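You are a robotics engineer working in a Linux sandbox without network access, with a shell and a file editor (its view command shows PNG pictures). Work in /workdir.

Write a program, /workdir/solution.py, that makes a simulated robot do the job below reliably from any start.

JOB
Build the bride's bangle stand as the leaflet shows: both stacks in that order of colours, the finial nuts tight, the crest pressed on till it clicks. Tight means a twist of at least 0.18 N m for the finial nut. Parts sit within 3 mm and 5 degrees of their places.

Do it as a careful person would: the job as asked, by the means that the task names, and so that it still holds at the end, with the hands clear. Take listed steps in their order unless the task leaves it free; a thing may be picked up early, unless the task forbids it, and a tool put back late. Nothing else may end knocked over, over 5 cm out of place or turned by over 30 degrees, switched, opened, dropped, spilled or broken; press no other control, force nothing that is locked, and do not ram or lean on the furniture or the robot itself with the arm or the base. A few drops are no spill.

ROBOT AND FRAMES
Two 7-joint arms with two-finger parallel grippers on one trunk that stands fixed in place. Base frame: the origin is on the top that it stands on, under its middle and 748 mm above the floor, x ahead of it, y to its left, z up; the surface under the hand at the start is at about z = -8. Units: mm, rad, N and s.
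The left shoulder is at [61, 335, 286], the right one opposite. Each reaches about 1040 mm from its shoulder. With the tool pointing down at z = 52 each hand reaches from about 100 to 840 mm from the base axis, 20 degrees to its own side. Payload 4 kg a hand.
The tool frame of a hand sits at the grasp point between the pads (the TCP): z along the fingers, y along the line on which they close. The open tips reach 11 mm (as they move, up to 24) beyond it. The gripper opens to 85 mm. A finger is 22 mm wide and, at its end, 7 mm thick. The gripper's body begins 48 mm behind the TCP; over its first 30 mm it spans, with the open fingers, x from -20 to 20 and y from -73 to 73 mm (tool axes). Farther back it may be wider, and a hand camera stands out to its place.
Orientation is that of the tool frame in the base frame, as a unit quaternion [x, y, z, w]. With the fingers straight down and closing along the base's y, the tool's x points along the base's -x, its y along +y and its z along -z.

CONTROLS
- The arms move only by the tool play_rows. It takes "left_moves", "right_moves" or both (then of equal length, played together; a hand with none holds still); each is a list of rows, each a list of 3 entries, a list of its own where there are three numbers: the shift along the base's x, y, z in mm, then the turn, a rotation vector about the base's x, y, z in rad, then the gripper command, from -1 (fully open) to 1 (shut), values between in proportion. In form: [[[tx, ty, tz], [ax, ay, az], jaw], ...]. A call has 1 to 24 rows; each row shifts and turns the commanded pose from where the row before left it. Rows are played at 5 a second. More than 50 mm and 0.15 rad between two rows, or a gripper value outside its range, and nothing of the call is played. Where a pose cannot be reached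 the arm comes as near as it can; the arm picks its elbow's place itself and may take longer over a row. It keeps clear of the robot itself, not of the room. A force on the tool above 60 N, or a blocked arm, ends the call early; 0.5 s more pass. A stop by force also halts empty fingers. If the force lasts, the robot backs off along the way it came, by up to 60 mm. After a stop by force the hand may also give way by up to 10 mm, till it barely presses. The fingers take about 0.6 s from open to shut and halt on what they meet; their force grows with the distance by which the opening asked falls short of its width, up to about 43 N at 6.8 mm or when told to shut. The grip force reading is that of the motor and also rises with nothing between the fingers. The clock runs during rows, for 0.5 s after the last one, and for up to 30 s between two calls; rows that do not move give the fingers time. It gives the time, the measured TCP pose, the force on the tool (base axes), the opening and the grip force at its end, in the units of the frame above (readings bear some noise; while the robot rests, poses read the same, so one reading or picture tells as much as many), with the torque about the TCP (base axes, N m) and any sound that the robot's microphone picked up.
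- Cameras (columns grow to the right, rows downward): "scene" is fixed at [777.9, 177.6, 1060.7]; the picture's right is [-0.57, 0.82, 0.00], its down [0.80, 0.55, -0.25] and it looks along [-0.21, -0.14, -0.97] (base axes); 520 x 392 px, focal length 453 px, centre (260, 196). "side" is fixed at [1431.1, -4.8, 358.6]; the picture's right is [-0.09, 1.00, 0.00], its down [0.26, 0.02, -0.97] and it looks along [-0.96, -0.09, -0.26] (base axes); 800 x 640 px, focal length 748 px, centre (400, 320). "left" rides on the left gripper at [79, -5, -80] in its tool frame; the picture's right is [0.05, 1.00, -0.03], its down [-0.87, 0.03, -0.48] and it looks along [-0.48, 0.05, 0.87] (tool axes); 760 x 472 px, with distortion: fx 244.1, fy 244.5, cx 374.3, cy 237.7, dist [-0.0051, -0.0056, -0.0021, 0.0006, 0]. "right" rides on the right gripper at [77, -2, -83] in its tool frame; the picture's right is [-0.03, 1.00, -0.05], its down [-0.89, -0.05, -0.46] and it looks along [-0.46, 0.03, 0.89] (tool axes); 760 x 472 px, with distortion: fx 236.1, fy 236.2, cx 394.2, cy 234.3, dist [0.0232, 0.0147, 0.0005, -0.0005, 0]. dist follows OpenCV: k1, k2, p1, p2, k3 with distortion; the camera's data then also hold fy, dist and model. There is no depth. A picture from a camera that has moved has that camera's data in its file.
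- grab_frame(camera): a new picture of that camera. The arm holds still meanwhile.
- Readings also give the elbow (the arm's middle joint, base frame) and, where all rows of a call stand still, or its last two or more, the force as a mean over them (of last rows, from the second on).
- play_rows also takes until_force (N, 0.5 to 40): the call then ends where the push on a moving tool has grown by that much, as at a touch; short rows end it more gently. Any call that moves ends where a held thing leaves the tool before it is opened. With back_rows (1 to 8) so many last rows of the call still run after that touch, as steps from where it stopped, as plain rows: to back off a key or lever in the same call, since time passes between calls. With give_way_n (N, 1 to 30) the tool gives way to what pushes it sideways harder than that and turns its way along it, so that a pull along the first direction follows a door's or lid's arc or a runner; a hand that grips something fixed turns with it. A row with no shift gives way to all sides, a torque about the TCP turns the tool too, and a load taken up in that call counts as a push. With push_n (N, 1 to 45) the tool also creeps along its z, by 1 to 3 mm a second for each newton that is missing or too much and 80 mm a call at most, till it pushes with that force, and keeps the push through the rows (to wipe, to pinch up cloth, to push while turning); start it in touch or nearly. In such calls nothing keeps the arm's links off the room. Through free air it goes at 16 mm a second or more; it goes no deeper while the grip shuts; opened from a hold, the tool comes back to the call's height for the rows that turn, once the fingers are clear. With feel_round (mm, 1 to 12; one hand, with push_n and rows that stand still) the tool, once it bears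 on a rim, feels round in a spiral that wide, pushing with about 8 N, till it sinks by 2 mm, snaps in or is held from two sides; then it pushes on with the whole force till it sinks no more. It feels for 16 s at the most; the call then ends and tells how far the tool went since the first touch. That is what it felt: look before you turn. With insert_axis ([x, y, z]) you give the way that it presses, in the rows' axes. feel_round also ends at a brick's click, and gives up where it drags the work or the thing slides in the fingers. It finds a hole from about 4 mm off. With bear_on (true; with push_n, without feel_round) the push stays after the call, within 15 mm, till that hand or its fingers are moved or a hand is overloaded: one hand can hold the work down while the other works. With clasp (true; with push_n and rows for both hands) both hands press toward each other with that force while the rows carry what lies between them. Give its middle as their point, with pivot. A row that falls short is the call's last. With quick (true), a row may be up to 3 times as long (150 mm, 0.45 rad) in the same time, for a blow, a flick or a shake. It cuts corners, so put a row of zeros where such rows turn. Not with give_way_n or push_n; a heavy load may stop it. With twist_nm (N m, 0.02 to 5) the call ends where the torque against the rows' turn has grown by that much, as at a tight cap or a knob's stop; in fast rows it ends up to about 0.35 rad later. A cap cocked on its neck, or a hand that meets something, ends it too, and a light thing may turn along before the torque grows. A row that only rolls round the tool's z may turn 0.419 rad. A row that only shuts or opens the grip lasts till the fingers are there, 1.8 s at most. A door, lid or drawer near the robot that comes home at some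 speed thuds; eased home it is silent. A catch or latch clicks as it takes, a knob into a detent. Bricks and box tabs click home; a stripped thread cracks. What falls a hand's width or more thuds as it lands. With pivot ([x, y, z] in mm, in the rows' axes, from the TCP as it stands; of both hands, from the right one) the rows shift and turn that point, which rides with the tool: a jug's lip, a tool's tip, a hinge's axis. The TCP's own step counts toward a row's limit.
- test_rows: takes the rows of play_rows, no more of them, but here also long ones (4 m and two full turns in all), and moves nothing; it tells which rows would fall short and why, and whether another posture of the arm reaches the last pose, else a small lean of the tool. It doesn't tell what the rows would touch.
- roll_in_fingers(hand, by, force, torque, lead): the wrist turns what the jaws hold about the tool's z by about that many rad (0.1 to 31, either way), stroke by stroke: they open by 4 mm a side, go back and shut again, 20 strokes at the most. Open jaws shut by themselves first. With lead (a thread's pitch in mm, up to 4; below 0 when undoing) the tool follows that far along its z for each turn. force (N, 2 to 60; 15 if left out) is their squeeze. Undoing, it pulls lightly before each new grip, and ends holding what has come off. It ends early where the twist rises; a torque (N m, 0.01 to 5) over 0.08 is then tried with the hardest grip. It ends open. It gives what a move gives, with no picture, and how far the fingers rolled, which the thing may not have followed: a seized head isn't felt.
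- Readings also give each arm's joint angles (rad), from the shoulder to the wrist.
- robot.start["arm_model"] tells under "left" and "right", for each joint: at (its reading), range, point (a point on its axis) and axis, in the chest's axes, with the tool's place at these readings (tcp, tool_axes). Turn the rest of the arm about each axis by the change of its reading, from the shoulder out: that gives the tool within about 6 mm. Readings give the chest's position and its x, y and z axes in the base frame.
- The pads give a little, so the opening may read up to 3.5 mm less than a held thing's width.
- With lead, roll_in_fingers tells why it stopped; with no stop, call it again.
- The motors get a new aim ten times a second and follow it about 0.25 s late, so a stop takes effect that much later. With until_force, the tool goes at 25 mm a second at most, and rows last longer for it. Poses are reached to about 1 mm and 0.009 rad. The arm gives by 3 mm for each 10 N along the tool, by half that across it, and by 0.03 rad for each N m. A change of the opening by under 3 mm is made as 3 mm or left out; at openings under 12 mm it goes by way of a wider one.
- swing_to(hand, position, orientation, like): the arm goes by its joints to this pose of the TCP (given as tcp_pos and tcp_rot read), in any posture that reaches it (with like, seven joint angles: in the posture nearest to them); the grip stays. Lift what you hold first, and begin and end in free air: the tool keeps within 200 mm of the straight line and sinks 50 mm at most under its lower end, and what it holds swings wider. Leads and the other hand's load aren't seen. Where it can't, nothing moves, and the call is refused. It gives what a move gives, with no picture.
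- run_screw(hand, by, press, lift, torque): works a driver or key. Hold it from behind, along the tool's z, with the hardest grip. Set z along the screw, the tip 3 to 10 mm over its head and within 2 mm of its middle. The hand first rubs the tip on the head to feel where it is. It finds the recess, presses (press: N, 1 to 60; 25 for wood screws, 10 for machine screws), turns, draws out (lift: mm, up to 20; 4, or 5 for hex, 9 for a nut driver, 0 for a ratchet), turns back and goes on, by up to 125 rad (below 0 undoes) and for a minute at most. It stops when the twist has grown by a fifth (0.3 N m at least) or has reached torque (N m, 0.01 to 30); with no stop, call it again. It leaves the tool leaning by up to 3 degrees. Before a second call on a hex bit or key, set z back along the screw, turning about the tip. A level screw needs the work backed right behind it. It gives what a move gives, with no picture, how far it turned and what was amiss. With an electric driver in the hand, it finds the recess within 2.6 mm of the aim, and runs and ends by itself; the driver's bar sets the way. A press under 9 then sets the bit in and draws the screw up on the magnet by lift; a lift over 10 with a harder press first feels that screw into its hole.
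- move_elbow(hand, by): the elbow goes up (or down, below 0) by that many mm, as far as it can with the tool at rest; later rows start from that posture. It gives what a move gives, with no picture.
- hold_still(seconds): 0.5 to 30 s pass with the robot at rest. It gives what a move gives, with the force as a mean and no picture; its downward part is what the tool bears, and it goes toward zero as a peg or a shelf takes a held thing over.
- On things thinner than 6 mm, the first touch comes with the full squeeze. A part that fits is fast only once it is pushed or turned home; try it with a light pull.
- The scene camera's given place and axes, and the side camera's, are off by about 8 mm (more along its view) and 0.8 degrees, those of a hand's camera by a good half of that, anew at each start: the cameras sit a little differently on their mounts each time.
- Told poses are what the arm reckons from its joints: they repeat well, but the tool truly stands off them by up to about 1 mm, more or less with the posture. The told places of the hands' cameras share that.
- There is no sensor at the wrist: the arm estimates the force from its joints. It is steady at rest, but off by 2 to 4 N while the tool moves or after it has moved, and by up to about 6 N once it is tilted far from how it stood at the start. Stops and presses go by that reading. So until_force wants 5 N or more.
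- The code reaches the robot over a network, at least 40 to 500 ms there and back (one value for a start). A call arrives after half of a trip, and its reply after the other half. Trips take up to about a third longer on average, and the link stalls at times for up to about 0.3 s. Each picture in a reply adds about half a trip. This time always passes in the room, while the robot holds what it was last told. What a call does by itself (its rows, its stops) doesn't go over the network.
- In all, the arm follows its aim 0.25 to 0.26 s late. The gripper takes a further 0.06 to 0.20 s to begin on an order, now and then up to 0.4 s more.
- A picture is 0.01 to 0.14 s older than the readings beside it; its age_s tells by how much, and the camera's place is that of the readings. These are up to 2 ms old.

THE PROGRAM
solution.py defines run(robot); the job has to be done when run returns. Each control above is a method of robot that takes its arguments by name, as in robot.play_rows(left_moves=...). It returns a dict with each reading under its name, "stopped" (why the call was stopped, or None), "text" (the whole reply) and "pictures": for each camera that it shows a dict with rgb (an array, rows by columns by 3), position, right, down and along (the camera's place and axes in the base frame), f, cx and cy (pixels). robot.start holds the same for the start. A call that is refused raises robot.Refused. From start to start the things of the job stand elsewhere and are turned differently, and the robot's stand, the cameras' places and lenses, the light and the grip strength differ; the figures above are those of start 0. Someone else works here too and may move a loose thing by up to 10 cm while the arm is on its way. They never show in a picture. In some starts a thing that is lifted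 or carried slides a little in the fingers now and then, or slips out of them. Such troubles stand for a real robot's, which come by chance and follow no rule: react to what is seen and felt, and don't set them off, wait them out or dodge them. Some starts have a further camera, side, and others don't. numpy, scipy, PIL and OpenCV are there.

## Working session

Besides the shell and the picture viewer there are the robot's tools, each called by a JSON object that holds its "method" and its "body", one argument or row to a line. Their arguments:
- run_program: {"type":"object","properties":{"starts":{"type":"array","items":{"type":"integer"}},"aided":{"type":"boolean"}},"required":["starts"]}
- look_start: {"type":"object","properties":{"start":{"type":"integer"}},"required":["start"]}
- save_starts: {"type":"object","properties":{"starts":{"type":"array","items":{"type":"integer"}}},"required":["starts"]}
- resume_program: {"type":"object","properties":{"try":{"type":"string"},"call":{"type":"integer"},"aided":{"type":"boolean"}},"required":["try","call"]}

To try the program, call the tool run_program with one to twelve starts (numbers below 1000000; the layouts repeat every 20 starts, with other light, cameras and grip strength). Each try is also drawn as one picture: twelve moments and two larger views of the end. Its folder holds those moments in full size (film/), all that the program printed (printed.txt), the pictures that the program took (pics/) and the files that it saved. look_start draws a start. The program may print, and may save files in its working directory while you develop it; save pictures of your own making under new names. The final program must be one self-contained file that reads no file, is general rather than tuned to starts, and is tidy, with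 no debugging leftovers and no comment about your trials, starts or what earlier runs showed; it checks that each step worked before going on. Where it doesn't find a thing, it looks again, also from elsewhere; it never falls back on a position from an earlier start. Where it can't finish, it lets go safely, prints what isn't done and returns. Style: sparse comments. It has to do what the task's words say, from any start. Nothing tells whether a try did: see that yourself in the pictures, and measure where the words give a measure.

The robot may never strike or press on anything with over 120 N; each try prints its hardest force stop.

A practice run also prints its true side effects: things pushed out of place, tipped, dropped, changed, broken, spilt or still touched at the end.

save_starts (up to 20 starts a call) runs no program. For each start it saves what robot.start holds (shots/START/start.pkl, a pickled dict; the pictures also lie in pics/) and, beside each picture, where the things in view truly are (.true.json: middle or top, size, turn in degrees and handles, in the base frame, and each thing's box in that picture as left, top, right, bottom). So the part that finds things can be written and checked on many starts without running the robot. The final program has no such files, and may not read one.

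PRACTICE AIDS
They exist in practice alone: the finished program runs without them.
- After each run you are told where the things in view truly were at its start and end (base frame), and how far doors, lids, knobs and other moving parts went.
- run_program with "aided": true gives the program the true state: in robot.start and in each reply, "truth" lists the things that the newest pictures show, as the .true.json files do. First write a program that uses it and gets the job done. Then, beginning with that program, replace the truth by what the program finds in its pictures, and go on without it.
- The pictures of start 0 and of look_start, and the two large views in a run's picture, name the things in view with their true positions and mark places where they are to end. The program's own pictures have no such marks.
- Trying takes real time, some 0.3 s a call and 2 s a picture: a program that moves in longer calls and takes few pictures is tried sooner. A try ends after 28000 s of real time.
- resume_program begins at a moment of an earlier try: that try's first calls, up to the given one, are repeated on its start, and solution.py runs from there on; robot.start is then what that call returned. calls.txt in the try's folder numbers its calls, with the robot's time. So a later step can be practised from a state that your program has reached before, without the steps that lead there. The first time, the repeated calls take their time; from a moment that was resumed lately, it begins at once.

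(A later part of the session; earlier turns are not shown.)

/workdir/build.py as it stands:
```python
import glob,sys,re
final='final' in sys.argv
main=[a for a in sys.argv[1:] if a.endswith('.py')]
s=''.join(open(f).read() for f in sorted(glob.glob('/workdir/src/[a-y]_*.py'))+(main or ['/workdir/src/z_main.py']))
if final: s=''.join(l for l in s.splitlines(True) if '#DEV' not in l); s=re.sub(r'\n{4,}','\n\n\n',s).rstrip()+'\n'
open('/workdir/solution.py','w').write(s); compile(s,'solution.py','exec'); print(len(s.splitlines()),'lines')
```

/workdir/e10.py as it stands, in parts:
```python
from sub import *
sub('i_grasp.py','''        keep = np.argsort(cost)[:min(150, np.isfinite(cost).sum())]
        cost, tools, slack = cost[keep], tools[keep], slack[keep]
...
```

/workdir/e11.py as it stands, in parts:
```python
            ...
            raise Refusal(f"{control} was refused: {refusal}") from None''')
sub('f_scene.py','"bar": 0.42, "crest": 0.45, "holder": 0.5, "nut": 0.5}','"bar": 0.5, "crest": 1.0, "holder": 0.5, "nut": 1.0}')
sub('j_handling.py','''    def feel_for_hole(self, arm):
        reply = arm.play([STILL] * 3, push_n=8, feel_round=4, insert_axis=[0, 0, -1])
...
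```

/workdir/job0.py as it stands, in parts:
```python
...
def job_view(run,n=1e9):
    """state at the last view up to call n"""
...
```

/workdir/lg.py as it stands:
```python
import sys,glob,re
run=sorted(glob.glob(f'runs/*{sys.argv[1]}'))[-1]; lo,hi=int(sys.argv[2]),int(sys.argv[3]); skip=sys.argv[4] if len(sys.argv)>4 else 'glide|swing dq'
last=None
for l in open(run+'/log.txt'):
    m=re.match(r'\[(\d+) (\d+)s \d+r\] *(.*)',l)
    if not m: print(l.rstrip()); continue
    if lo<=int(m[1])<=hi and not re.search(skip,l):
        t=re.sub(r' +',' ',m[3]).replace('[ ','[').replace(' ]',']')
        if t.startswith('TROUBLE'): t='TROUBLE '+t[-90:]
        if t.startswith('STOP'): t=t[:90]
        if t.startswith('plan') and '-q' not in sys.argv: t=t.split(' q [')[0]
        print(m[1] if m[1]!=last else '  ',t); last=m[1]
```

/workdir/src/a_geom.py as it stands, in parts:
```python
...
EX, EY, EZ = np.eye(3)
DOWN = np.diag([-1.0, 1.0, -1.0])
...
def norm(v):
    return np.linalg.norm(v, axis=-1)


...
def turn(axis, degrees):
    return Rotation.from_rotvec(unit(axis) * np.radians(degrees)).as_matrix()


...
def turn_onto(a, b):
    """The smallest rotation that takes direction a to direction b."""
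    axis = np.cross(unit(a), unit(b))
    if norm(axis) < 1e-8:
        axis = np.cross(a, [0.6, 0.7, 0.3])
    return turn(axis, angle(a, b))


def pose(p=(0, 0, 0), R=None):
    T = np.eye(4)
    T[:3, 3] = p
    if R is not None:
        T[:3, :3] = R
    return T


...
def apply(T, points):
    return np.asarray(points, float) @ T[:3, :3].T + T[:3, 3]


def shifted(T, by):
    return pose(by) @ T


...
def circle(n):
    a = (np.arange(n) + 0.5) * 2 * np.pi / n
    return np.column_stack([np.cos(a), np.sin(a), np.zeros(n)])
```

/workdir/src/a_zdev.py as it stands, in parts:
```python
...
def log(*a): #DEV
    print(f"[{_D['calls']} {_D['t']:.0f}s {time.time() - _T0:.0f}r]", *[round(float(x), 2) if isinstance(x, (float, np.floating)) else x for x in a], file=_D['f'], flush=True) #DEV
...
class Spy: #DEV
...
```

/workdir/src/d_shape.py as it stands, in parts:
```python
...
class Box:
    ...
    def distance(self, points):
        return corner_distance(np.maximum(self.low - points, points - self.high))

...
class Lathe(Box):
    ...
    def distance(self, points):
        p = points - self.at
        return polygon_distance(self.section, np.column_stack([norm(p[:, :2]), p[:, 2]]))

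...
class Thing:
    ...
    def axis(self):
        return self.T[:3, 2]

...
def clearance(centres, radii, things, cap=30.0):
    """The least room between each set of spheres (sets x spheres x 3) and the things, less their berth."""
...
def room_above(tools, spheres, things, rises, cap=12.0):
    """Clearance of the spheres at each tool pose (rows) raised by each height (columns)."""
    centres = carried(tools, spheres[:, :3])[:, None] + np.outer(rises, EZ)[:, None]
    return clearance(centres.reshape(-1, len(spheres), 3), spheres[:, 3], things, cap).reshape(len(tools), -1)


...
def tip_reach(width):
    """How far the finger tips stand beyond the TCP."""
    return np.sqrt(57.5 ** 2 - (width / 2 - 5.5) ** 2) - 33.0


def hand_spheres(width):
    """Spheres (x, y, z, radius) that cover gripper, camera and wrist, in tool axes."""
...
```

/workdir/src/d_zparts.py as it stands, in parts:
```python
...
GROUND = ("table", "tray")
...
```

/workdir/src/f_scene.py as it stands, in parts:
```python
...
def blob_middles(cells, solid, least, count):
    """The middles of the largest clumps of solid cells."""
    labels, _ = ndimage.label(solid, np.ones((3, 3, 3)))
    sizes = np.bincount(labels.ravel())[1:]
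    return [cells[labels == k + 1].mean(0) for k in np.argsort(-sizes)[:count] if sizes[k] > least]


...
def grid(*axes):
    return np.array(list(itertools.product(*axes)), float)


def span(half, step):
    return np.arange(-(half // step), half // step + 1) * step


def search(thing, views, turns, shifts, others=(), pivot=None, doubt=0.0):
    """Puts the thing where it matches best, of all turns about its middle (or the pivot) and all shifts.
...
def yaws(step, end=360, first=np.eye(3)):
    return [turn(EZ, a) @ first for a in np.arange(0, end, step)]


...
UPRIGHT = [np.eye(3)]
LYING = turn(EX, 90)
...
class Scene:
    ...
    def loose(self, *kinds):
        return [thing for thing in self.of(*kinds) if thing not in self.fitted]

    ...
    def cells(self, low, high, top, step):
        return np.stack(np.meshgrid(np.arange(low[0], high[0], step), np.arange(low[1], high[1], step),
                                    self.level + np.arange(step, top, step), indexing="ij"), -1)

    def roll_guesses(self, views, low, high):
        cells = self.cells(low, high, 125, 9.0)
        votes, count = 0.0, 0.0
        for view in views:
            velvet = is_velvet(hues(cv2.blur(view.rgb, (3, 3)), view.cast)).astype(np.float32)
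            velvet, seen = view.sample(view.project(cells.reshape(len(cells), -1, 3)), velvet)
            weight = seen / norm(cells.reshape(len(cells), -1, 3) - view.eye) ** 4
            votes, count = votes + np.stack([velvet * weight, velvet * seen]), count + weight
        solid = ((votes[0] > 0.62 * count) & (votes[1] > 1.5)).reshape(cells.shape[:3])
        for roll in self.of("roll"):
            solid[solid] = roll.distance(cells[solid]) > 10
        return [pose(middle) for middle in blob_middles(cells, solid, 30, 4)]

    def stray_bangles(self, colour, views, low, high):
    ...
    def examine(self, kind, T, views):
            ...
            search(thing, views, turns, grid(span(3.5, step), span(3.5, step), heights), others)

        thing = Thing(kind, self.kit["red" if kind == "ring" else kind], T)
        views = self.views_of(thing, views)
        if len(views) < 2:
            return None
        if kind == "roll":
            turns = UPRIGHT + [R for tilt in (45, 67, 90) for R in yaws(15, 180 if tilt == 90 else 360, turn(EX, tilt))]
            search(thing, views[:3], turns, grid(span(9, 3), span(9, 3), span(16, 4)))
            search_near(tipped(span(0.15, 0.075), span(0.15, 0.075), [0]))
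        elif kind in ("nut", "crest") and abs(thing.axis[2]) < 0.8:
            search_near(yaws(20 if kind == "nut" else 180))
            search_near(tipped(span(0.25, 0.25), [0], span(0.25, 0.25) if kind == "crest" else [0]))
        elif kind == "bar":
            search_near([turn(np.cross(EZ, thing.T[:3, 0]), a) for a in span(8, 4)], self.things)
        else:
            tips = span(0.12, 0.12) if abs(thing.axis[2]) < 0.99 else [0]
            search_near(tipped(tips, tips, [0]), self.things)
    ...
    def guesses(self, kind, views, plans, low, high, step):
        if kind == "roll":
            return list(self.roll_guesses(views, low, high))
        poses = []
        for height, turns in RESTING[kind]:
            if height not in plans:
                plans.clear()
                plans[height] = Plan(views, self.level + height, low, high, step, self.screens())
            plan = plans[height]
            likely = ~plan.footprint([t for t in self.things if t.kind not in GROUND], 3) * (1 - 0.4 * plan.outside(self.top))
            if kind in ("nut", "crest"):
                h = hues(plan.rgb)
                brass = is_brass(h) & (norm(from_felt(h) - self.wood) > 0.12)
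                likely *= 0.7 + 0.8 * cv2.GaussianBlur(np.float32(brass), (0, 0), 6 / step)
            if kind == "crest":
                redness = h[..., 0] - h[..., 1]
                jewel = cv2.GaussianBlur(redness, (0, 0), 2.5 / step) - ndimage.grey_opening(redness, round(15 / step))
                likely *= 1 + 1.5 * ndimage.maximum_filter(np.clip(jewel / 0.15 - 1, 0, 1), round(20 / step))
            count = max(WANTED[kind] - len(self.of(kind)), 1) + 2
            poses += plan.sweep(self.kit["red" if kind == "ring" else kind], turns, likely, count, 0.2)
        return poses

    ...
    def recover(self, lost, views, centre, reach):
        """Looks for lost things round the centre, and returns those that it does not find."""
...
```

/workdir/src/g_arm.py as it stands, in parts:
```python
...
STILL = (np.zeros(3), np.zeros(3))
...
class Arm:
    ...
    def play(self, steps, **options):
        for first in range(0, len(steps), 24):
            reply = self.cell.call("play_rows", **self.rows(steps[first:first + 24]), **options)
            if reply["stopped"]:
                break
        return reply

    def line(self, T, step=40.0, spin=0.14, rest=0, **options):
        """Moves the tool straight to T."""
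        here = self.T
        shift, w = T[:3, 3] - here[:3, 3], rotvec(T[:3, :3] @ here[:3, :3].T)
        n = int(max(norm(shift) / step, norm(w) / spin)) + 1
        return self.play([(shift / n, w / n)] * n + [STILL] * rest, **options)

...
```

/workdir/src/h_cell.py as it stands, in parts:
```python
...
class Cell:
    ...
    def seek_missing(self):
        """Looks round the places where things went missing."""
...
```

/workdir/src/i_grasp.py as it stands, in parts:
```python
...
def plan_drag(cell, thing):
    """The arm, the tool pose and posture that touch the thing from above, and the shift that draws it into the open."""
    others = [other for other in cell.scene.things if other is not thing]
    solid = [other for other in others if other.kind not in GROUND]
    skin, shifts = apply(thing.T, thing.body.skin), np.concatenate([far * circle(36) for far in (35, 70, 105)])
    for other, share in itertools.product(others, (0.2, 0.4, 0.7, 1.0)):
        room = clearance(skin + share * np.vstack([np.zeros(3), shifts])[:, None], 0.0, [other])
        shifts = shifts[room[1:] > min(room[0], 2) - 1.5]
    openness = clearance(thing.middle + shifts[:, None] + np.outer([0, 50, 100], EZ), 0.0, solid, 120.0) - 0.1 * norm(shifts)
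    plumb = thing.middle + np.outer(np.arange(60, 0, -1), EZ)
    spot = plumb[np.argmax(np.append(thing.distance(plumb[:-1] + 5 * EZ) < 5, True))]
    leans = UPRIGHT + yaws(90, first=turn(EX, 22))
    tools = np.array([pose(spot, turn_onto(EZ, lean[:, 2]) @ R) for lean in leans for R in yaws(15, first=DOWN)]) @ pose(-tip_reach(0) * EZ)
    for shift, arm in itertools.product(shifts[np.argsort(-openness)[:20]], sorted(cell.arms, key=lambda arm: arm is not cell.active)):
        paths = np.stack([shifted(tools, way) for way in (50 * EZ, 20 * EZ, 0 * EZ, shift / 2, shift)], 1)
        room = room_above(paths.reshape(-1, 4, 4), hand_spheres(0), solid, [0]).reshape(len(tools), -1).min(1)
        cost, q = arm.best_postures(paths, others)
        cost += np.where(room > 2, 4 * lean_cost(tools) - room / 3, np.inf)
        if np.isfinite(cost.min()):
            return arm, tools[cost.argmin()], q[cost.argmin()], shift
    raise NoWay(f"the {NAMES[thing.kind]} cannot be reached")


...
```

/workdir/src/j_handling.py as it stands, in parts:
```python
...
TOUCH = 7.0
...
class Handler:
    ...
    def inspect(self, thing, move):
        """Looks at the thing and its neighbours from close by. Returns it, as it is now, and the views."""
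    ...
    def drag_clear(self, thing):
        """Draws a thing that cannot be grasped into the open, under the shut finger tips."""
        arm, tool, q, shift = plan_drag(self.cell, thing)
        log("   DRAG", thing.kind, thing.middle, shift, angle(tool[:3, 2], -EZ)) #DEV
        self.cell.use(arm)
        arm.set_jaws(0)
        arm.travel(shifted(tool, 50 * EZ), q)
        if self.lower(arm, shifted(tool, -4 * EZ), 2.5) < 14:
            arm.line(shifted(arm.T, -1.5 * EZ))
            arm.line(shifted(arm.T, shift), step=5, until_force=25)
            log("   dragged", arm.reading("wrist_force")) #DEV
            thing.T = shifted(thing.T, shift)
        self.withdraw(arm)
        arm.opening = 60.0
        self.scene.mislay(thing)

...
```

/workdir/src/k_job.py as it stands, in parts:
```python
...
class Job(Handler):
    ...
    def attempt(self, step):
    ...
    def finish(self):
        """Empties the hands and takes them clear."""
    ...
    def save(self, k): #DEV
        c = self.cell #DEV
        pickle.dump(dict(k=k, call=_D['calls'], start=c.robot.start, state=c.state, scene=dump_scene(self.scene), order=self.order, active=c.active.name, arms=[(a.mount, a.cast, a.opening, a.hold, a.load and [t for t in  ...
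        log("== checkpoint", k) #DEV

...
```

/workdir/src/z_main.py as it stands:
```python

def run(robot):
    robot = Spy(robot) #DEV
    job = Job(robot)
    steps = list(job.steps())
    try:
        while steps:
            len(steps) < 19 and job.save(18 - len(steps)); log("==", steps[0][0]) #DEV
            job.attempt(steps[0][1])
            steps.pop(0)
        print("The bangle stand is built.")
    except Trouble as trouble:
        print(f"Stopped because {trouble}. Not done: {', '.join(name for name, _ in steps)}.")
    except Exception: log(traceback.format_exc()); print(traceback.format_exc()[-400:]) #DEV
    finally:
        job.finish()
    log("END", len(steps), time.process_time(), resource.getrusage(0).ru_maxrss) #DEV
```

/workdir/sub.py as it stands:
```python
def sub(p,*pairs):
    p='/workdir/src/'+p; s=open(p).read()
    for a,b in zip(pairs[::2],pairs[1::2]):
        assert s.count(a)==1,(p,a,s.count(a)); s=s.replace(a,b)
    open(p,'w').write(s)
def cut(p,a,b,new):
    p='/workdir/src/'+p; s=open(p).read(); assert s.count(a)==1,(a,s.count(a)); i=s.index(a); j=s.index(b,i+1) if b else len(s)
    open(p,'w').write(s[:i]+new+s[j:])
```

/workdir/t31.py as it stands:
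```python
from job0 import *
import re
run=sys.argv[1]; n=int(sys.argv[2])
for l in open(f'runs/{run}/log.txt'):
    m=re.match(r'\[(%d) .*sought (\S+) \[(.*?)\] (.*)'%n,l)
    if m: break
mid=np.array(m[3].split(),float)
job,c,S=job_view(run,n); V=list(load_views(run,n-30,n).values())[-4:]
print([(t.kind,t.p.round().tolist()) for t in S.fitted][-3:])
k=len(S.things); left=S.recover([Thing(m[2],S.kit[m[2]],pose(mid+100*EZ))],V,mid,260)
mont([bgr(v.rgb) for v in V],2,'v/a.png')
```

```bash
cd /workdir && cat > t36.py <<'E'
from job0 import *
job,c,S=job_view('016_start24'); thing=S.loose('roll')[0]
others = [other for other in S.things if other is not thing]; solid = [other for other in others if other.kind not in GROUND]
skin, shifts = apply(thing.T, thing.body.skin), np.concatenate([far * circle(36) for far in (35, 70, 105)])
for other, share in itertools.product(others, (0.2, 0.4, 0.7, 1.0)):
    room = clearance(skin + share * np.vstack([np.zeros(3), shifts])[:, None], 0.0, [other]); n=len(shifts)
    shifts = shifts[room[1:] > min(room[0], 2) - 1.5]
    if n>len(shifts): print(other.kind,share,room[0],len(shifts))
print(shifts)
plumb = thing.middle + np.outer(np.arange(60, 0, -1), EZ)
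spot = plumb[np.argmax(np.append(thing.distance(plumb[:-1] + 5 * EZ) < 5, True))]; print(spot)
leans = UPRIGHT + yaws(90, first=turn(EX, 22))
tools = np.array([pose(spot, turn_onto(EZ, lean[:, 2]) @ R) for lean in leans for R in yaws(15, first=DOWN)]) @ pose(-tip_reach(0) * EZ)
print(room_above(tools, hand_spheres(0), solid, [0,20,50]).min(1).reshape(5,-1).round())
E
python3 t36.py
```

```text
leaflet 0.2 3.9817596350263678 67
leaflet 0.4 3.9817596350263678 62
leaflet 0.7 3.9817596350263678 57
leaflet 1.0 3.9817596350263678 56
easel 0.7 2.460961617153223 55
easel 1.0 2.460961617153223 54
base 0.2 2.4740992922083778 8
base 0.4 2.4740992922083778 3
base 0.7 2.4740992922083778 1
base 1.0 2.4740992922083778 0
[]
[316.94  43.62  39.67]
[[ -5.  -5.  -5.  -5.  -5.  -5.  -5.  -5.  -5.  -5.  -5.  -5.  -5.  -5.  -5.  -5.  -5.  -5.  -5.  -5.  -5.  -5.  -5.  -5.]
 [ -2.  -2.  -2.  -2.  -2.  -2.  -2.  -2.  -2.  -2.  -2.  -2.  -2.  -2.  -2.  -2.  -2.  -2.  -2.  -2.  -2.  -2.  -2.  -2.]
 [ 12.  10.   7.   4.  -4. -10.  -6.   4.   7.  11.  12.  12.  12.  10.   7.   4.  -4. -10.  -6.   4.   7.  11.  12.  12.]
 [ -8.  -1.   2.   2.   2.   2.   2.   2.   2.   2.   2.   2.   2.   2.   2.   2.   2.   2.   2.   2.   1.  -7. -10. -10.]
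 [-40. -37. -29. -22. -14. -14. -14. -11.  -5.   1.   1.   1.   1.   1.   1.  -6. -12. -14. -14. -14. -26. -31. -38. -40.]]
```

```bash
cd /workdir && python3 - <<'E'
from sub import *
sub('i_grasp.py','min(room[0], 2) - 1.5]','min(room[0], 0) - 1.5]')
E
python3 t35.py | tail -n +8
```

```text
drag right [ 420.14 -211.38   23.45] 21.999999999999996 [104.6   -9.15   0.  ]
None
crest right cost 7.07 slack 5.0 take [ 516.18 -200.65   19.84] [ 1.   -0.03  0.  ] 7 leave [314.92 186.73  27.75] 9 topples False
23.124824285507202
===== 24 [316.94  43.62  16.67] [ 0.16  0.99 -0.  ]
None
drag right [326.02  43.62  62.14] 21.999999999999996 [ -3.05 -34.87   0.  ]
None
None
1.4427270889282227
===== 26 True
red left cost 3.63 slack 15.0 take [507.56  14.38 112.28] [ 0.66 -0.76 -0.  ] 15 leave [480.75 -99.26  86.69] 30 topples False
red left cost 3.51 slack 15.0 take [507.56  14.38 112.28] [ 0.66 -0.76 -0.  ] 15 leave [494.46  -1.21  86.69] 30 topples False
red left cost 1.54 slack 15.0 take [488.07 -93.23  89.75] [-0.17 -0.98  0.  ] 0 leave [497.78   7.67  89.75] 0 topples False
red left cost 1.48 slack 15.0 take [497.78   7.67  89.75] [-0. -1.  0.] 0 leave [488.07 -93.23  89.75] 0 topples False
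===== 23 True
gold left cost 3.78 slack 15.0 take [444.49  94.16 113.75] [-0.94  0.35  0.  ] 11 leave [436.24  76.6   30.2 ] 30 topples False
gold left cost 3.78 slack 15.0 take [442.61  89.18 111.17] [-0.94  0.35  0.  ] 4 leave [392.7  177.03  24.78] 45 topples False
gold left cost 4.68 slack 15.0 take [445.08  88.86  33.6 ] [-0.64  0.77  0.  ] 45 leave [388.53 173.59  33.6 ] 45 topples False
gold left cost 4.69 slack 15.0 take [388.46 173.71  33.6 ] [-0.5   0.87  0.  ] 45 leave [445.49  88.31  33.6 ] 45 topples False
```

```bash
cd /workdir && python3 - <<'E'
from sub import *
sub('i_grasp.py','far * circle(36) for far','far * circle(90) for far','''    openness = clearance(thing.middle + shifts[:, None] + np.outer([0, 50, 100], EZ), 0.0, solid, 120.0) - 0.1 * norm(shifts)
''','''    around = thing.middle + shifts[:, None] + np.concatenate([r * circle(12) + r * EZ for r in (30, 70)])
    openness = clearance(around.reshape(-1, 1, 3), 0.0, solid, 40.0).reshape(-1, 24).mean(1) - 0.03 * norm(shifts)
''')
E
python3 t35.py | tail -n +8 | head -10
cat > exp/drag.py <<'E'
def run(robot):
    robot = Spy(robot)
    job = Job(robot)
    job.attempt(job.find_parts); job.save(0)
    S = job.scene
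    try:
        for kind in ("roll", "bar", "crest", "nut", "red", "roll", "crest"):
            try:
                thing = min(S.loose(kind), key=lambda t: abs(t.axis[2]) if kind != "red" else 0)
                if kind in ("roll", "crest") and abs(thing.axis[2]) > 0.5: continue
                thing = job.inspect(thing, None)[0]; a = thing.middle
                job.drag_clear(thing); b = thing.middle
                job.cell.seek_missing()
                now = min(S.loose(kind), key=lambda t: norm(t.middle - b))
                print(kind, "axis", thing.axis, "asked", b - a, "got", now.middle - a)
            except Trouble as t: print(kind, t); job.recover()
    except Exception: print(traceback.format_exc()[-600:])
    job.finish()
E
python3 build.py exp/drag.py
```

```text
drag left [ 411.06 -202.3    23.45] 21.999999999999996 [69.62 -7.32  0.  ]
crest right cost 11.04 slack 15.0 take [ 478.02 -230.24   22.3 ] [ 0.99 -0.04  0.1 ] 37 leave [ 594.26 -295.19   38.68] 60 topples False
crest right cost 4.82 slack 15.0 take [ 478.67 -222.08   18.68] [-0.99  0.04 -0.1 ] 6 leave [334.24 173.54  26.59] 3 topples False
23.370553970336914
===== 24 [316.94  43.62  16.67] [ 0.16  0.99 -0.  ]
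None
drag right [326.02  43.62  62.14] 21.999999999999996 [  -7.32 -104.74    0.  ]
roll left cost 13.21 slack 5.0 take [304.23 -93.73  29.48] [ 0.99 -0.16  0.  ] 40 leave [398.78  43.46  91.68] 50 topples False
None
1.657970905303955
2838 lines
```

{"method": "run_program", "body": {
  "starts": [20,24,29],
  "aided": true
}}

```text
start 20: the program ran to its end; ended at 404 s after 248 calls; force stops 0; side effects: none; picture: runs/017_start20/film.png
truly, at the start (base frame, mm): bangle stand base middle [459.0, -46.0, 59.0], turned 20.0 degrees; velvet roll middle [709.0, -377.0, 47.0], turned -59.0 degrees; bridal kada middle [376.0, 204.0, 9.0], turned 74.0 degrees; bridal bangle middle [261.0, 343.0, 8.0], turned -10.0 degrees; bridal bangle middle [648.0, -68.0, 6.0], turned 150.0 degrees; bridal bangle middle [295.0, 115.0, 7.0], turned -7.0 degrees; bridal bangle middle [753.0, -297.0, 7.0], turned 137.0 degrees; bridal kada middle [736.0, -104.0, 8.0], turned -168.0 degrees; velvet roll middle [204.0, -20.0, 16.0], turned 128.0 degrees; bridal kada middle [713.0, -207.0, 8.0], turned 39.0 degrees; bridal bangle middle [624.0, -155.0, 7.0], turned -74.0 degrees; bridal bangle middle [259.0, 199.0, 7.0], turned 61.0 degrees; bridal bangle middle [796.0, -165.0, 6.0], turned -178.0 degrees; bridal bangle middle [317.0, 258.0, 8.0], turned 165.0 degrees; bridal kada middle [177.0, 247.0, 9.0], turned 47.0 degrees; cross bar middle [139.0, 132.0, 14.0], turned 132.0 degrees
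truly, at the end (base frame, mm): bangle stand base middle [459.0, -46.0, 59.0], turned 20.0 degrees; velvet roll middle [709.0, -377.0, 47.0], turned -59.0 degrees; bridal kada middle [377.0, 206.0, 9.0], turned 74.0 degrees; bridal bangle middle [262.0, 345.0, 8.0], turned -10.0 degrees; bridal bangle middle [648.0, -68.0, 6.0], turned 150.0 degrees; bridal bangle middle [297.0, 117.0, 7.0], turned -7.0 degrees; bridal bangle middle [753.0, -297.0, 7.0], turned 137.0 degrees; bridal kada middle [736.0, -104.0, 8.0], turned -168.0 degrees; velvet roll middle [205.0, -22.0, 16.0], turned 128.0 degrees; bridal kada middle [713.0, -207.0, 8.0], turned 39.0 degrees; bridal bangle middle [624.0, -155.0, 7.0], turned -74.0 degrees; bridal bangle middle [260.0, 201.0, 7.0], turned 61.0 degrees; bridal bangle middle [796.0, -165.0, 6.0], turned -178.0 degrees; bridal bangle middle [330.0, 272.0, 8.0], turned 168.0 degrees; bridal kada middle [179.0, 249.0, 9.0], turned 47.0 degrees; cross bar middle [155.0, 136.0, 14.0], turned 136.0 degrees
roll axis [ 0.79  0.62 -0.  ] asked [ 31.46 -15.34   0.  ] got [ 505.65 -356.53   28.96]
bar axis [0. 0. 1.] asked [34.98  1.22  0.  ] got [15.26  2.38 -0.23]
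crest axis [ 0.59 -0.76 -0.27] asked [-24.31 -25.18   0.  ] got [-5.24 -2.6  -3.42]
nut axis [0.2  0.98 0.01] asked [-9.65 33.64  0.  ] got [-7.04 33.15 -0.04]
red axis [-0. -0.  1.] asked [18.55 29.68  0.  ] got [12.25 14.   -0.2 ]
crest axis [ 0.73 -0.68 -0.04] asked [-22.5  -26.81   0.  ] got [-6.81 -4.11 -0.94]

start 24: the program ran to its end; ended at 374 s after 271 calls; force stops 0; side effects: none; picture: runs/017_start24/film.png
truly, at the start (base frame, mm): bangle stand base middle [445.0, 27.0, 58.0], turned -4.0 degrees; velvet roll middle [357.0, -348.0, 46.0], turned 52.0 degrees; bridal kada middle [459.0, -339.0, 8.0], turned 141.0 degrees; bridal bangle middle [619.0, 221.0, 7.0], turned 108.0 degrees; bridal bangle middle [447.0, -232.0, 6.0], turned -84.0 degrees; bridal bangle middle [579.0, -373.0, 6.0], turned 98.0 degrees; bridal bangle middle [513.0, 328.0, 7.0], turned -89.0 degrees; bridal kada middle [521.0, -303.0, 8.0], turned 146.0 degrees; velvet roll middle [376.0, 93.0, 31.0], turned 168.0 degrees; bridal kada middle [685.0, 355.0, 5.0], turned -60.0 degrees; bridal bangle middle [466.0, 164.0, 7.0], turned -172.0 degrees; bridal bangle middle [527.0, -203.0, 6.0], turned -141.0 degrees; bridal bangle middle [456.0, 257.0, 7.0], turned -176.0 degrees; bridal bangle middle [601.0, 123.0, 7.0], turned -73.0 degrees; bridal kada middle [476.0, -414.0, 8.0], turned -65.0 degrees; cross bar middle [390.0, 315.0, 13.0], turned -91.0 degrees
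truly, at the end (base frame, mm): bangle stand base middle [445.0, 27.0, 58.0], turned -4.0 degrees; velvet roll middle [357.0, -348.0, 46.0], turned 52.0 degrees; bridal kada middle [459.0, -339.0, 8.0], turned 141.0 degrees; bridal bangle middle [619.0, 221.0, 7.0], turned 108.0 degrees; bridal bangle middle [447.0, -232.0, 6.0], turned -84.0 degrees; bridal bangle middle [579.0, -373.0, 6.0], turned 98.0 degrees; bridal bangle middle [513.0, 328.0, 7.0], turned -89.0 degrees; bridal kada middle [522.0, -303.0, 8.0], turned 146.0 degrees; velvet roll middle [380.0, 98.0, 30.0], turned 165.0 degrees; bridal kada middle [685.0, 355.0, 5.0], turned -60.0 degrees; bridal bangle middle [487.0, 163.0, 7.0], turned -169.0 degrees; bridal bangle middle [527.0, -203.0, 6.0], turned -141.0 degrees; bridal bangle middle [456.0, 257.0, 7.0], turned -177.0 degrees; bridal bangle middle [601.0, 123.0, 7.0], turned -73.0 degrees; bridal kada middle [476.0, -414.0, 8.0], turned -65.0 degrees; cross bar middle [416.0, 330.0, 12.0], turned -92.0 degrees
roll axis [-0.22 -0.89  0.41] asked [-31.46  15.34   0.  ] got [ 0.14  4.34 -2.17]
bar axis [ 0. -0.  1.] asked [29.02 19.57  0.  ] got [26.04 15.51 -0.44]
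crest axis [ 0.83 -0.55  0.08] asked [-34.98  -1.22   0.  ] got [-33.33   3.23  -3.54]
nut axis [-0.76  0.65  0.  ] asked [33.96  8.47  0.  ] got [34.02  8.06 -0.27]
red axis [-0. -0.  1.] asked [34.98  1.22  0.  ] got [21.84 -0.47 -0.12]
roll axis [-0.22 -0.91  0.36] asked [34.98  1.22  0.  ] got [ 3.28 -0.06  0.26]
crest axis [ 0.94 -0.33 -0.12] asked [-29.02 -19.57   0.  ] got [-26.64 -17.34  -0.23]

start 29: the program ran to its end; ended at 371 s after 278 calls; force stops 0; side effects: none; picture: runs/017_start29/film.png
truly, at the start (base frame, mm): bangle stand base middle [447.0, -22.0, 66.0], turned -160.0 degrees; velvet roll middle [177.0, -184.0, 53.0], turned -90.0 degrees; bridal kada middle [249.0, -196.0, 12.0], turned 63.0 degrees; bridal bangle middle [310.0, -133.0, 11.0], turned 171.0 degrees; bridal bangle middle [392.0, -216.0, 10.0], turned 153.0 degrees; bridal bangle middle [812.0, 114.0, 10.0], turned 145.0 degrees; bridal bangle middle [723.0, 26.0, 11.0], turned 90.0 degrees; bridal kada middle [308.0, -268.0, 12.0], turned -73.0 degrees; velvet roll middle [516.0, 232.0, 32.0], turned 14.0 degrees; bridal kada middle [857.0, 10.0, 12.0], turned -161.0 degrees; bridal bangle middle [679.0, 104.0, 11.0], turned -28.0 degrees; bridal bangle middle [210.0, -278.0, 10.0], turned 75.0 degrees; bridal bangle middle [205.0, -370.0, 10.0], turned -32.0 degrees; bridal bangle middle [643.0, -47.0, 11.0], turned -21.0 degrees; bridal kada middle [626.0, 30.0, 12.0], turned -83.0 degrees; cross bar middle [707.0, 201.0, 13.0], turned 159.0 degrees
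truly, at the end (base frame, mm): bangle stand base middle [447.0, -22.0, 66.0], turned -160.0 degrees; velvet roll middle [177.0, -184.0, 53.0], turned -90.0 degrees; bridal kada middle [249.0, -196.0, 12.0], turned 63.0 degrees; bridal bangle middle [310.0, -133.0, 11.0], turned 171.0 degrees; bridal bangle middle [392.0, -216.0, 10.0], turned 153.0 degrees; bridal bangle middle [812.0, 114.0, 10.0], turned 145.0 degrees; bridal bangle middle [740.0, 24.0, 11.0], turned 94.0 degrees; bridal kada middle [308.0, -269.0, 12.0], turned -73.0 degrees; velvet roll middle [554.0, 220.0, 20.0], turned 33.0 degrees; bridal kada middle [857.0, 10.0, 12.0], turned -161.0 degrees; bridal bangle middle [679.0, 104.0, 11.0], turned -28.0 degrees; bridal bangle middle [210.0, -278.0, 10.0], turned 75.0 degrees; bridal bangle middle [205.0, -370.0, 10.0], turned -32.0 degrees; bridal bangle middle [643.0, -47.0, 11.0], turned -21.0 degrees; bridal kada middle [626.0, 30.0, 12.0], turned -83.0 degrees; cross bar middle [716.0, 199.0, 8.0], turned 136.0 degrees
roll axis [-0.49  0.83  0.27] asked [ -4.87 -34.66   0.  ] got [  7.39 -13.33 -11.48]
bar axis [-0.09 -0.04  1.  ] asked [34.98  1.22  0.  ] got [ 8.24 -2.89 -4.64]
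crest axis [-0.47 -0.88 -0.11] asked [34.47  6.08  0.  ] got [24.75 11.13 -1.11]
nut axis [-0.7   0.71  0.02] asked [49.29 92.71  0.  ] got [115.01 132.19  -8.43]
red axis [0. 0. 1.] asked [34.98  1.22  0.  ] got [16.48 -1.67 -0.54]
roll axis [ 0.53 -0.85 -0.01] asked [34.98  1.22  0.  ] got [31.33  1.04 -0.63]
crest axis [-0.73 -0.67 -0.12] asked [-34.47  -6.08   0.  ] got [-2.9   0.27  0.03]
```

```bash
cd /workdir && python3 lg.py 017_start20 89 125 | cut -c1-170 | head -30; grep -h -A5 "DRAG crest" runs/017_start2[09]/log.txt | grep -v "glide\|swing" | cut -c1-170; grep -h "dragged" runs/017_*/log.txt | tr '\n' ' '
```

```text
90 icon [0.47 -0.01] [199. 186. 169.] 220.1
   icon [0.05 0.09] [200. 188. 170.] 252.31
   icon [-0.28 0.2] [204. 194. 177.] 262.78
   icon [0.36 -0.01] [205. 192. 174.] 269.76
   icon [0.19 0.3] [206. 193. 174.] 272.03
   ['gold', 'red', 'white', 'green', 'red', 'gold'] {'roll': 2, 'ring': 12, 'bar': 1, 'crest': 1, 'holder': 1, 'nut': 2} 1.0
   == checkpoint 0
98 seen roll [204.12 -20.13 15.79] [0.79 0.62 -0.] q 0.8 foot 0.14 [0.19 -0.39 4.08] 0.0 3
   DRAG roll [204.12 -20.13 15.79] [31.46 -15.34 0.] 22.0
102 STOP play_rows stopped in row 22 (left hand): the force on the tool changed by as much as 
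   lower [0.2 -0.27 6.94] [1.4 0. -0.2] 0.0
104 dragged [-0.8 -1. 0.2]
117 seen roll [245.38 -48.05 29.05] [-0.81 -0.45 0.38] q 0.17 foot -0.49 [0.15 0.21 5.21] 0.63 4
   seen roll [210.3 -23.26 26.87] [-0.59 -0.66 0.45] q 0.46 foot -5.52 [0.19 -0.38 4.14] 0.07 4
   sought roll [235.57 -35.47 1.88] not found
[154 252s 294r]    DRAG crest [ 589.43 -316.22    3.51] [-24.31 -25.18   0.  ] 0.0
[162 276s 315r]    STOP play_rows stopped in row 20 (right hand): the force on the tool changed by as much as was asked; the commanded pose now lies on the row's li
[162 276s 315r]    lower [-0.63 -0.68 12.65] [0.2 0.  1.1] 0.0
--
[230 371s 461r]    DRAG crest [ 584.43 -318.8    -0.22] [-22.5  -26.81   0.  ] 0.0
[233 383s 474r]    STOP play_rows stopped in row 22 (right hand): the force on the tool changed by as much as was asked; the commanded pose now lies on the row's li
[233 383s 474r]    lower [0.77 1.   7.98] [0.7 0.7 0.3] 0.0
[235 387s 483r]    dragged [-0.5  0.7 -0.6]
--
[152 216s 258r]    DRAG crest [192.86 -13.63   2.18] [34.47  6.08  0.  ] 0.0
[156 228s 269r]    STOP play_rows stopped in row 22 (left hand): the force on the tool changed by as much as was asked; the commanded pose now lies on the row's lin
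[156 228s 269r]    lower [-0.26  0.43  5.49] [1.6 1.7 1.8] 0.0
[158 230s 275r]    dragged [-4.3  0.8  6.1]
--
[257 342s 409r]    DRAG crest [217.83  -2.43   2.5 ] [-34.47  -6.08   0.  ] 0.0
[260 352s 418r]    STOP play_rows stopped in row 21 (left hand): the force on the tool changed by as much as was asked; the commanded pose now lies on the row's lin
[260 352s 418r]    lower [-0.23  0.03  5.96] [0.7 0.8 1.7] 0.0
[262 355s 421r]    dragged [ 1.1 -0.8  0. ]
[104 179s 206r]    dragged [-0.8 -1.   0.2] [133 223s 260r]    dragged [-1.9  0.   4.3] [164 280s 323r]    dragged [ 0.8  0.7 -0.1] [186 312s 368r]    dragged [-0.1 -1.1  5.5] [212 351s 431r]    dragged [-2.3 -5.2  5.7] [235 387s 483r]    dragged [-0.5  0.7 -0.6] [104 148s 175r]    dragged [-0.8 -1.3 -1. ] [131 185s 221r]    dragged [-4.9 -3.3  6.1] [158 221s 271r]    dragged [-0.7 -0.9 -0.1] [181 256s 315r]    dragged [-0.8  1.   7.3] [203 283s 346r]    dragged [-1.3 -0.4  0.1] [228 312s 380r]    dragged [-2.4  0.4 -0.8] [255 350s 420r]    dragged [1.1 2.7 5.4] [100 147s 177r]    dragged [0.7 1.9 0.6] [126 179s 218r]    dragged [-0.2  1.2  0.6] [158 230s 275r]    dragged [-4.3  0.8  6.1] [182 264s 316r]    dragged [ 0.4 -1.2  0.7] [208 293s 350r]    dragged [-0.6  2.2  0. ] [236 325s 385r]    dragged [-2.5  1.9  4.6] [262 355s 421r]    dragged [ 1.1 -0.8  0. ] 
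```

```bash
cd /workdir && grep -h "sought" runs/01[4567]*/log.txt | sed -E 's/.*sought (\w+) .*\] /\1 /' | sort | uniq -c; grep "sought.*not found" runs/01[567]*/log.txt | grep -v "gold\|red\|white\|green" | cut -c1-110; python3 t31.py 017_start20 117 | cut -c1-150
```

```text
     15 bar found
     20 crest found
     12 gold found
      4 gold not found
      7 green found
     28 nut found
      1 nut not found
     13 red found
      1 red not found
     30 roll found
      3 roll not found
      5 white found
      1 white not found
runs/015_start53/log.txt:[647 944s 1283r]    sought nut [481.93 -68.36   6.31] not found
runs/016_start23/log.txt:[134 236s 333r]    sought roll [439.39  84.96   0.43] not found
runs/016_start32/log.txt:[132 179s 280r]    sought roll [502.28  45.78   3.87] not found
runs/017_start20/log.txt:[117 193s 223r]    sought roll [235.57 -35.47   1.88] not found
[]
[0 0s 1r]   seen roll [240.75 -35.68  87.77] [0.64 0.02 0.76] q 0.17 foot 47.55 [0.16 0.17 4.76] 0.42 4
[0 0s 2r]   seen roll [210.25 -23.29  26.8 ] [-0.6  -0.66  0.45] q 0.46 foot -5.51 [ 0.19 -0.38  4.14] 0.07 4
```

View /workdir/v/a.png

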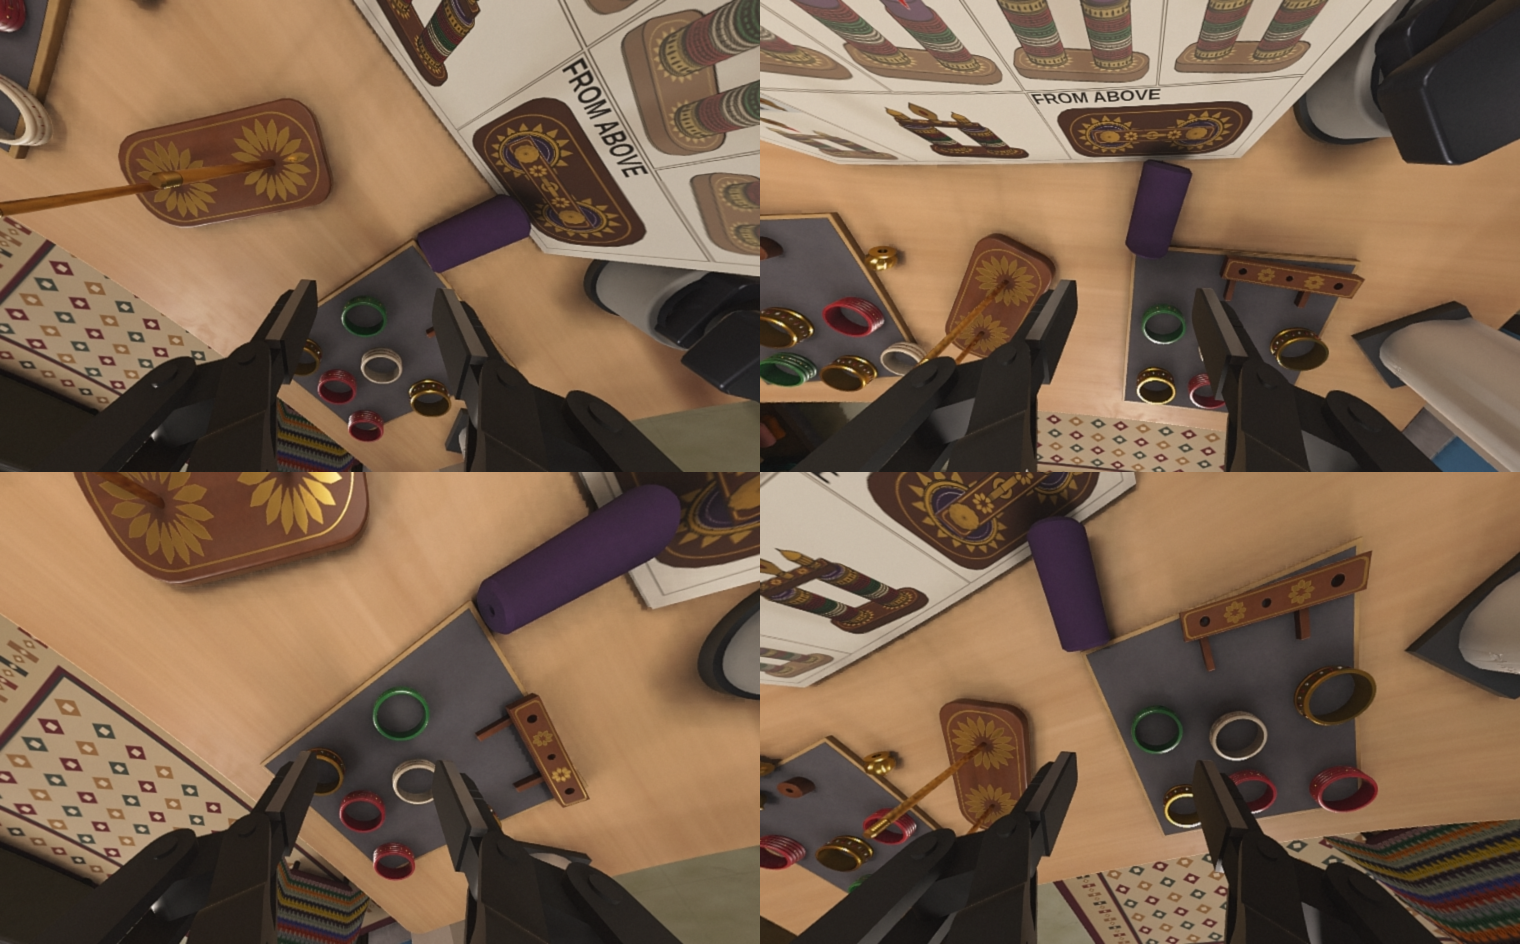

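```bash
cd /workdir && python3 - <<'E'
from sub import *
sub('f_scene.py','''        return [pose(middle) for middle in blob_middles(cells, solid, 30, 4)]
''','''        lying = np.s_[:, :, 1:4]
        return [pose(middle) for middle in blob_middles(cells, solid, 30, 4) + blob_middles(cells[lying], solid[lying], 30, 2)]
''','return list(self.roll_guesses(views, low, high))','return self.roll_guesses(views, low, high)')
sub('j_handling.py','''            arm.line(shifted(arm.T, -1.5 * EZ))
            arm.line(shifted(arm.T, shift), step=5, until_force=25)
''','''            n, bearing = round(norm(shift) / 5), {"push_n": TOUCH} if self.cell.state["stopped"] else {}
            arm.play([STILL] * 3 + [(shift / n, np.zeros(3))] * n, **bearing)
''')
E
python3 t31.py 017_start20 117 | cut -c1-150; python3 t31.py 016_start23 134 | cut -c1-150; python3 t31.py 016_start32 132 | cut -c1-150; python3 lg.py 016_start32 132 200 | cut -c1-130 | grep -v "sits\|lower\|hold" | head -14; python3 t31.py 015_start53 647 | cut -c1-150;  python3 lg.py 015_start53 647 700 | cut -c1-130 | grep "plan\|wide" | head -4
```

```text
[]
[0 0s 1r]   seen roll [240.75 -35.68  87.77] [0.64 0.02 0.76] q 0.17 foot 47.55 [0.16 0.17 4.76] 0.42 4
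[0 0s 2r]   seen roll [210.25 -23.29  26.8 ] [-0.6  -0.66  0.45] q 0.46 foot -5.51 [ 0.19 -0.38  4.14] 0.07 4
[0 0s 2r]   seen roll [206.62 -21.75  26.56] [-0.71 -0.58  0.4 ] q 0.46 foot -4.15 [ 0.19 -0.38  4.14] 0.07 4
[]
[0 0s 1r]   seen roll [444.41  79.48 113.42] [0.81 0.48 0.33] q 0.27 foot 86.64 [0.13 0.16 4.99] 0.42 4
[0 0s 2r]   seen roll [ 428.12 -171.76   84.12] [-0.  0.  1.] q 0.18 foot 45.61 [ 0.14 -0.11  3.99] 0.17 3
[]
[0 0s 1r]   seen roll [510.27  47.49  78.36] [ 0.71 -0.26  0.66] q 0.23 foot 37.78 [0.22 0.5  4.72] 0.94 3
132 sought roll [502.28 45.78 3.87] not found
   seen roll [501.39 44.81 61.71] [0.01 0.01 1.] q 0.1 foot 19.52 [0.2 0.73 4.66] 0.88 1
   seen roll [501.49 45.52 62.06] [-0. 0. 1.] q 0.1 foot 20.1 [0.22 0.59 4.63] 0.91 2
   seen roll [501.35 45.6 62.19] [0. -0.02 1.] q 0.09 foot 19.96 [0.21 0.6 4.7] 0.94 3
   TROUBLE does not sit in its place") <run_path>.Trouble: the velvet roll does not sit in its place 
147 seen roll [78.14 -116.31 50.5] [0. 0. 1.] q 0.66 foot 8.58 [0.18 -0.44 3.98] 0.0 2
   seen gold [124.29 -204.09 11.02] [-0. 0. 1.] q 0.62 foot 8.58 [0.27 1.04 4.45] 0.99 2
   plan roll left cost 2.3 slack 15.0 take [80.16 -117.47 86.69] [-0.5 -0.87 0.] 15.0 leave [502.37 47.22 98.19] 15.0
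153 grip roll 48.15 47.6 35.2 [0.04 0.27 -0.49] [0.8 -1. 0.9]
157 DROP roll [431.1, 20.1, 236.3]
   SLIPPED [429.67 18.54 200.59]
158 TROUBLE ipped out of the fingers") <run_path>.Slipped: the velvet roll slipped out of the fingers 
170 seen roll [283.16 62.97 18.83] [0.53 -0.85 0.01] q 0.77 foot 0.72 [0.24 -0.46 4.04] 0.08 3
   sought roll [429.67 18.54 3.87] found
[('gold', [423.0, 43.0, 95.0]), ('gold', [523.0, 59.0, 95.0]), ('bar', [473.0, 51.0, 115.0])]
[0 0s 1r]   seen nut [714.45 184.98  26.48] [-0. -0.  1.] q 0.16 foot 13.01 [0.02 0.08 4.95] 0.43 2
   plan nut right cost 5.22 slack 15.0 take [606.78 -74.24 19.17] [1. -0.01 0.] 59.22 leave [536.77 -151.74 33.78] 30.0
   plan nut right cost 1.34 slack 15.0 take [527.26 -146.25 32.23] [-0. -1. -0.] 0.0 leave [422.89 42.81 153.25] 0.0
```

```bash
cd /workdir && python3 - <<'E'
from sub import *
sub('f_scene.py','''        return [pose(middle) for middle in blob_middles(cells, solid, 30, 4) + blob_middles(cells[lying], solid[lying], 30, 2)]
''','''        return ([pose(middle) for middle in blob_middles(cells, solid, 30, 4)]
                + [pose(middle, LYING) for middle in blob_middles(cells[lying], solid[lying], 30, 2)])
''','''            search(thing, views[:3], turns, grid(span(9, 3), span(9, 3), span(16, 4)))
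''','''            turns = turns if abs(thing.axis[2]) > 0.01 else yaws(5, 180, LYING)
            thing.T = pose(thing.p)
            search(thing, views[:3], turns, grid(span(9, 3), span(9, 3), span(16, 4)))
''')
E
python3 t31.py 017_start20 117 | cut -c1-150; cat dry.py; cat t20.py; ls runs | grep -c .
```

```text
[]
[0 0s 1r]   seen roll [240.75 -35.68  87.77] [0.64 0.02 0.76] q 0.17 foot 47.55 [0.16 0.17 4.76] 0.42 4
[0 0s 2r]   seen roll [210.25 -23.29  26.8 ] [-0.6  -0.66  0.45] q 0.46 foot -5.51 [ 0.19 -0.38  4.14] 0.07 4
[0 0s 2r]   seen roll [205.2  -22.13  14.92] [0.79 0.62 0.  ] q 0.83 foot -0.66 [ 0.2  -0.4   4.12] 0.0 4
"""dry run of the whole job's motions on a saved scene, without vision"""
import dev
from fake import *
from dev import _D
_D['f']=open('/tmp/log','w')
def dry(run):
    S,d=ck(run,0); F=Fake(0); F.start=d['start']; F.s={k:v for k,v in F.start.items() if k!='pictures'}; F.s.update(stopped=None,text='')
    chest=pose(F.start["chest position"], np.transpose(F.start["chest axes"])); F.ch={h:Chain(F.start['arm_model'][h],chest) for h in HANDS}
    job=Job(F); c=job.cell; play=F.play_rows; n={'swing':0,'noway':0}
    def play_rows(**k):
        r=play(**k)
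        for a in c.arms:
            if a.load: r[a.name+'_width']=F.s[a.name+'_width']=job.move.width
        return r
    F.play_rows=play_rows; sw=F.swing_to
    def swing_to(**k): n['swing']+=1; return sw(**k)
    F.swing_to=swing_to
    for a in c.arms: a.line(pose((*a.T[:2,3],OVERHEAD),a.T[:3,:3]))
    c.active=c.arms[1]; nv=[len(c.overview(a)) for a in c.arms]
    load_scene(c.scene,d['scene']); job.order=['gold','red','white','green','red','gold']
    for k,t in enumerate(c.scene.of('white')[2:]): t.kind='gold'
    def look(a):
        v=View(F.start['pictures'][a.name]); v.remount(inv(v.told)@a.T@a.camera); return v
    Arm.look=look; c.scene.update=lambda *a:None; c.track_base=lambda *a:None; c.scene.looks_right=lambda *a:True; dev.fit=lambda *a,**k:1
    grip=job.grip
    def g(move):
        sj=move.arm.set_jaws
        def s(o): sj(o); c.state[move.arm.name+'_width']=move.width
        move.arm.set_jaws=s
        try: grip(move)
        finally: del move.arm.set_jaws
    job.grip=g
    job.run_down=lambda *a:True; job.tighten=lambda *a:True; job.press_in=lambda arm,tool,seat:job.lower(arm,tool,5)<5
    out=[]; t0=time.time()
    for name,step in list(job.steps())[1:]:
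        for k in range(3):
            try:
                if k: job.recover()
                step(); break
            except Trouble as e:
                out.append(f'{name}: {e}')
                if os.environ.get('DBG'): traceback.print_exc(limit=-3); tb=e.__traceback__; exec(open(os.environ['DBG']).read(),{**globals(),**locals()}); return
        else: break
    job.finish(); print(run,nv,n,round(F.s['t']),round(time.time()-t0),out,flush=True)
for r in sys.argv[1:]: dry(R_(r))
from dev import *
from dev import _D
_D['f']=open('/tmp/log','w')
for r in sys.argv[1:]:
    run=R_('start'+r); S,d=ck(run,0); V=list(load_views(run,0,d['call']).values())
    S.things=[t for t in S.things if family(t.kind) not in('crest','nut','holder','bar','ring')]; t=time.time(); S.scan(V,WANTED); print(r,[len(S.of(c)) for c in COLOURS],[f"{t.kind} {t.middle.round()} {t.axis[2]:.1f} {t.quality:.2f}" for t in S.of('crest','holder','nut','bar')],round(time.time()-t))
60
```

```bash
cd /workdir && python3 - <<'E'
import re,glob,numpy as np
for f in sorted(glob.glob('runs/01[3456]*/log.txt')):
    L=open(f).read().splitlines()
    for i,l in enumerate(L):
        m=re.search(r' base ([\d.]+) \[(.*?)\] (\S+)',l)
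        if m and float(m[1])>0.3 and np.linalg.norm(np.array(m[2].split(),float))>4:
            step=[x for x in L[:i] if '== ' in x and 'checkpoint' not in x][-1].split('==')[1]
            print(f[5:16],l[:80],step,[x.split()[0]+x.split()[3] for x in L[max(0,i-25):i] if 'DROP' in x or 'SLIPPED' in x or 'STOP' in x])
E
python3 build.py && timeout 500 python3 dry.py start50 start53
```

```text
013_start45 [337 444s 465r]    base 0.32 [ 4.49 -1.08 -0.04] 0.97  bangle 1 of stack 1 []
013_start45 [381 500s 510r]    base 0.46 [-3.    3.6   0.23] 0.16  bangle 1 of stack 1 []
013_start45 [553 722s 697r]    base 0.31 [-6.75  4.08  0.01] 4.27  bangle 2 of stack 1 ['[546STOP']
013_start45 [559 727s 703r]    base 0.39 [ 6.82 -4.    0.13] 4.23  bangle 2 of stack 1 ['[546STOP']
015_start52 [516 696s 1165r]    base 0.5 [1.91 7.1  0.14] 2.58  finial nut 1 ['[498STOP']
015_start58 [556 814s 1158r]    base 0.43 [-0.03  7.58 -0.06] 3.45  finial nut 1 ['[538STOP', '[539STOP']
016_start20 [1047 1666s 2799r]    base 0.48 [-31.1  -43.31   0.23] 9.28  finial nut 2 ['[1028DROP', '[1031STOP']
2841 lines
015_start50 [8, 8] {'swing': 5, 'noway': 0} 678 55 []
015_start53 [8, 8] {'swing': 8, 'noway': 0} 778 73 []
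```

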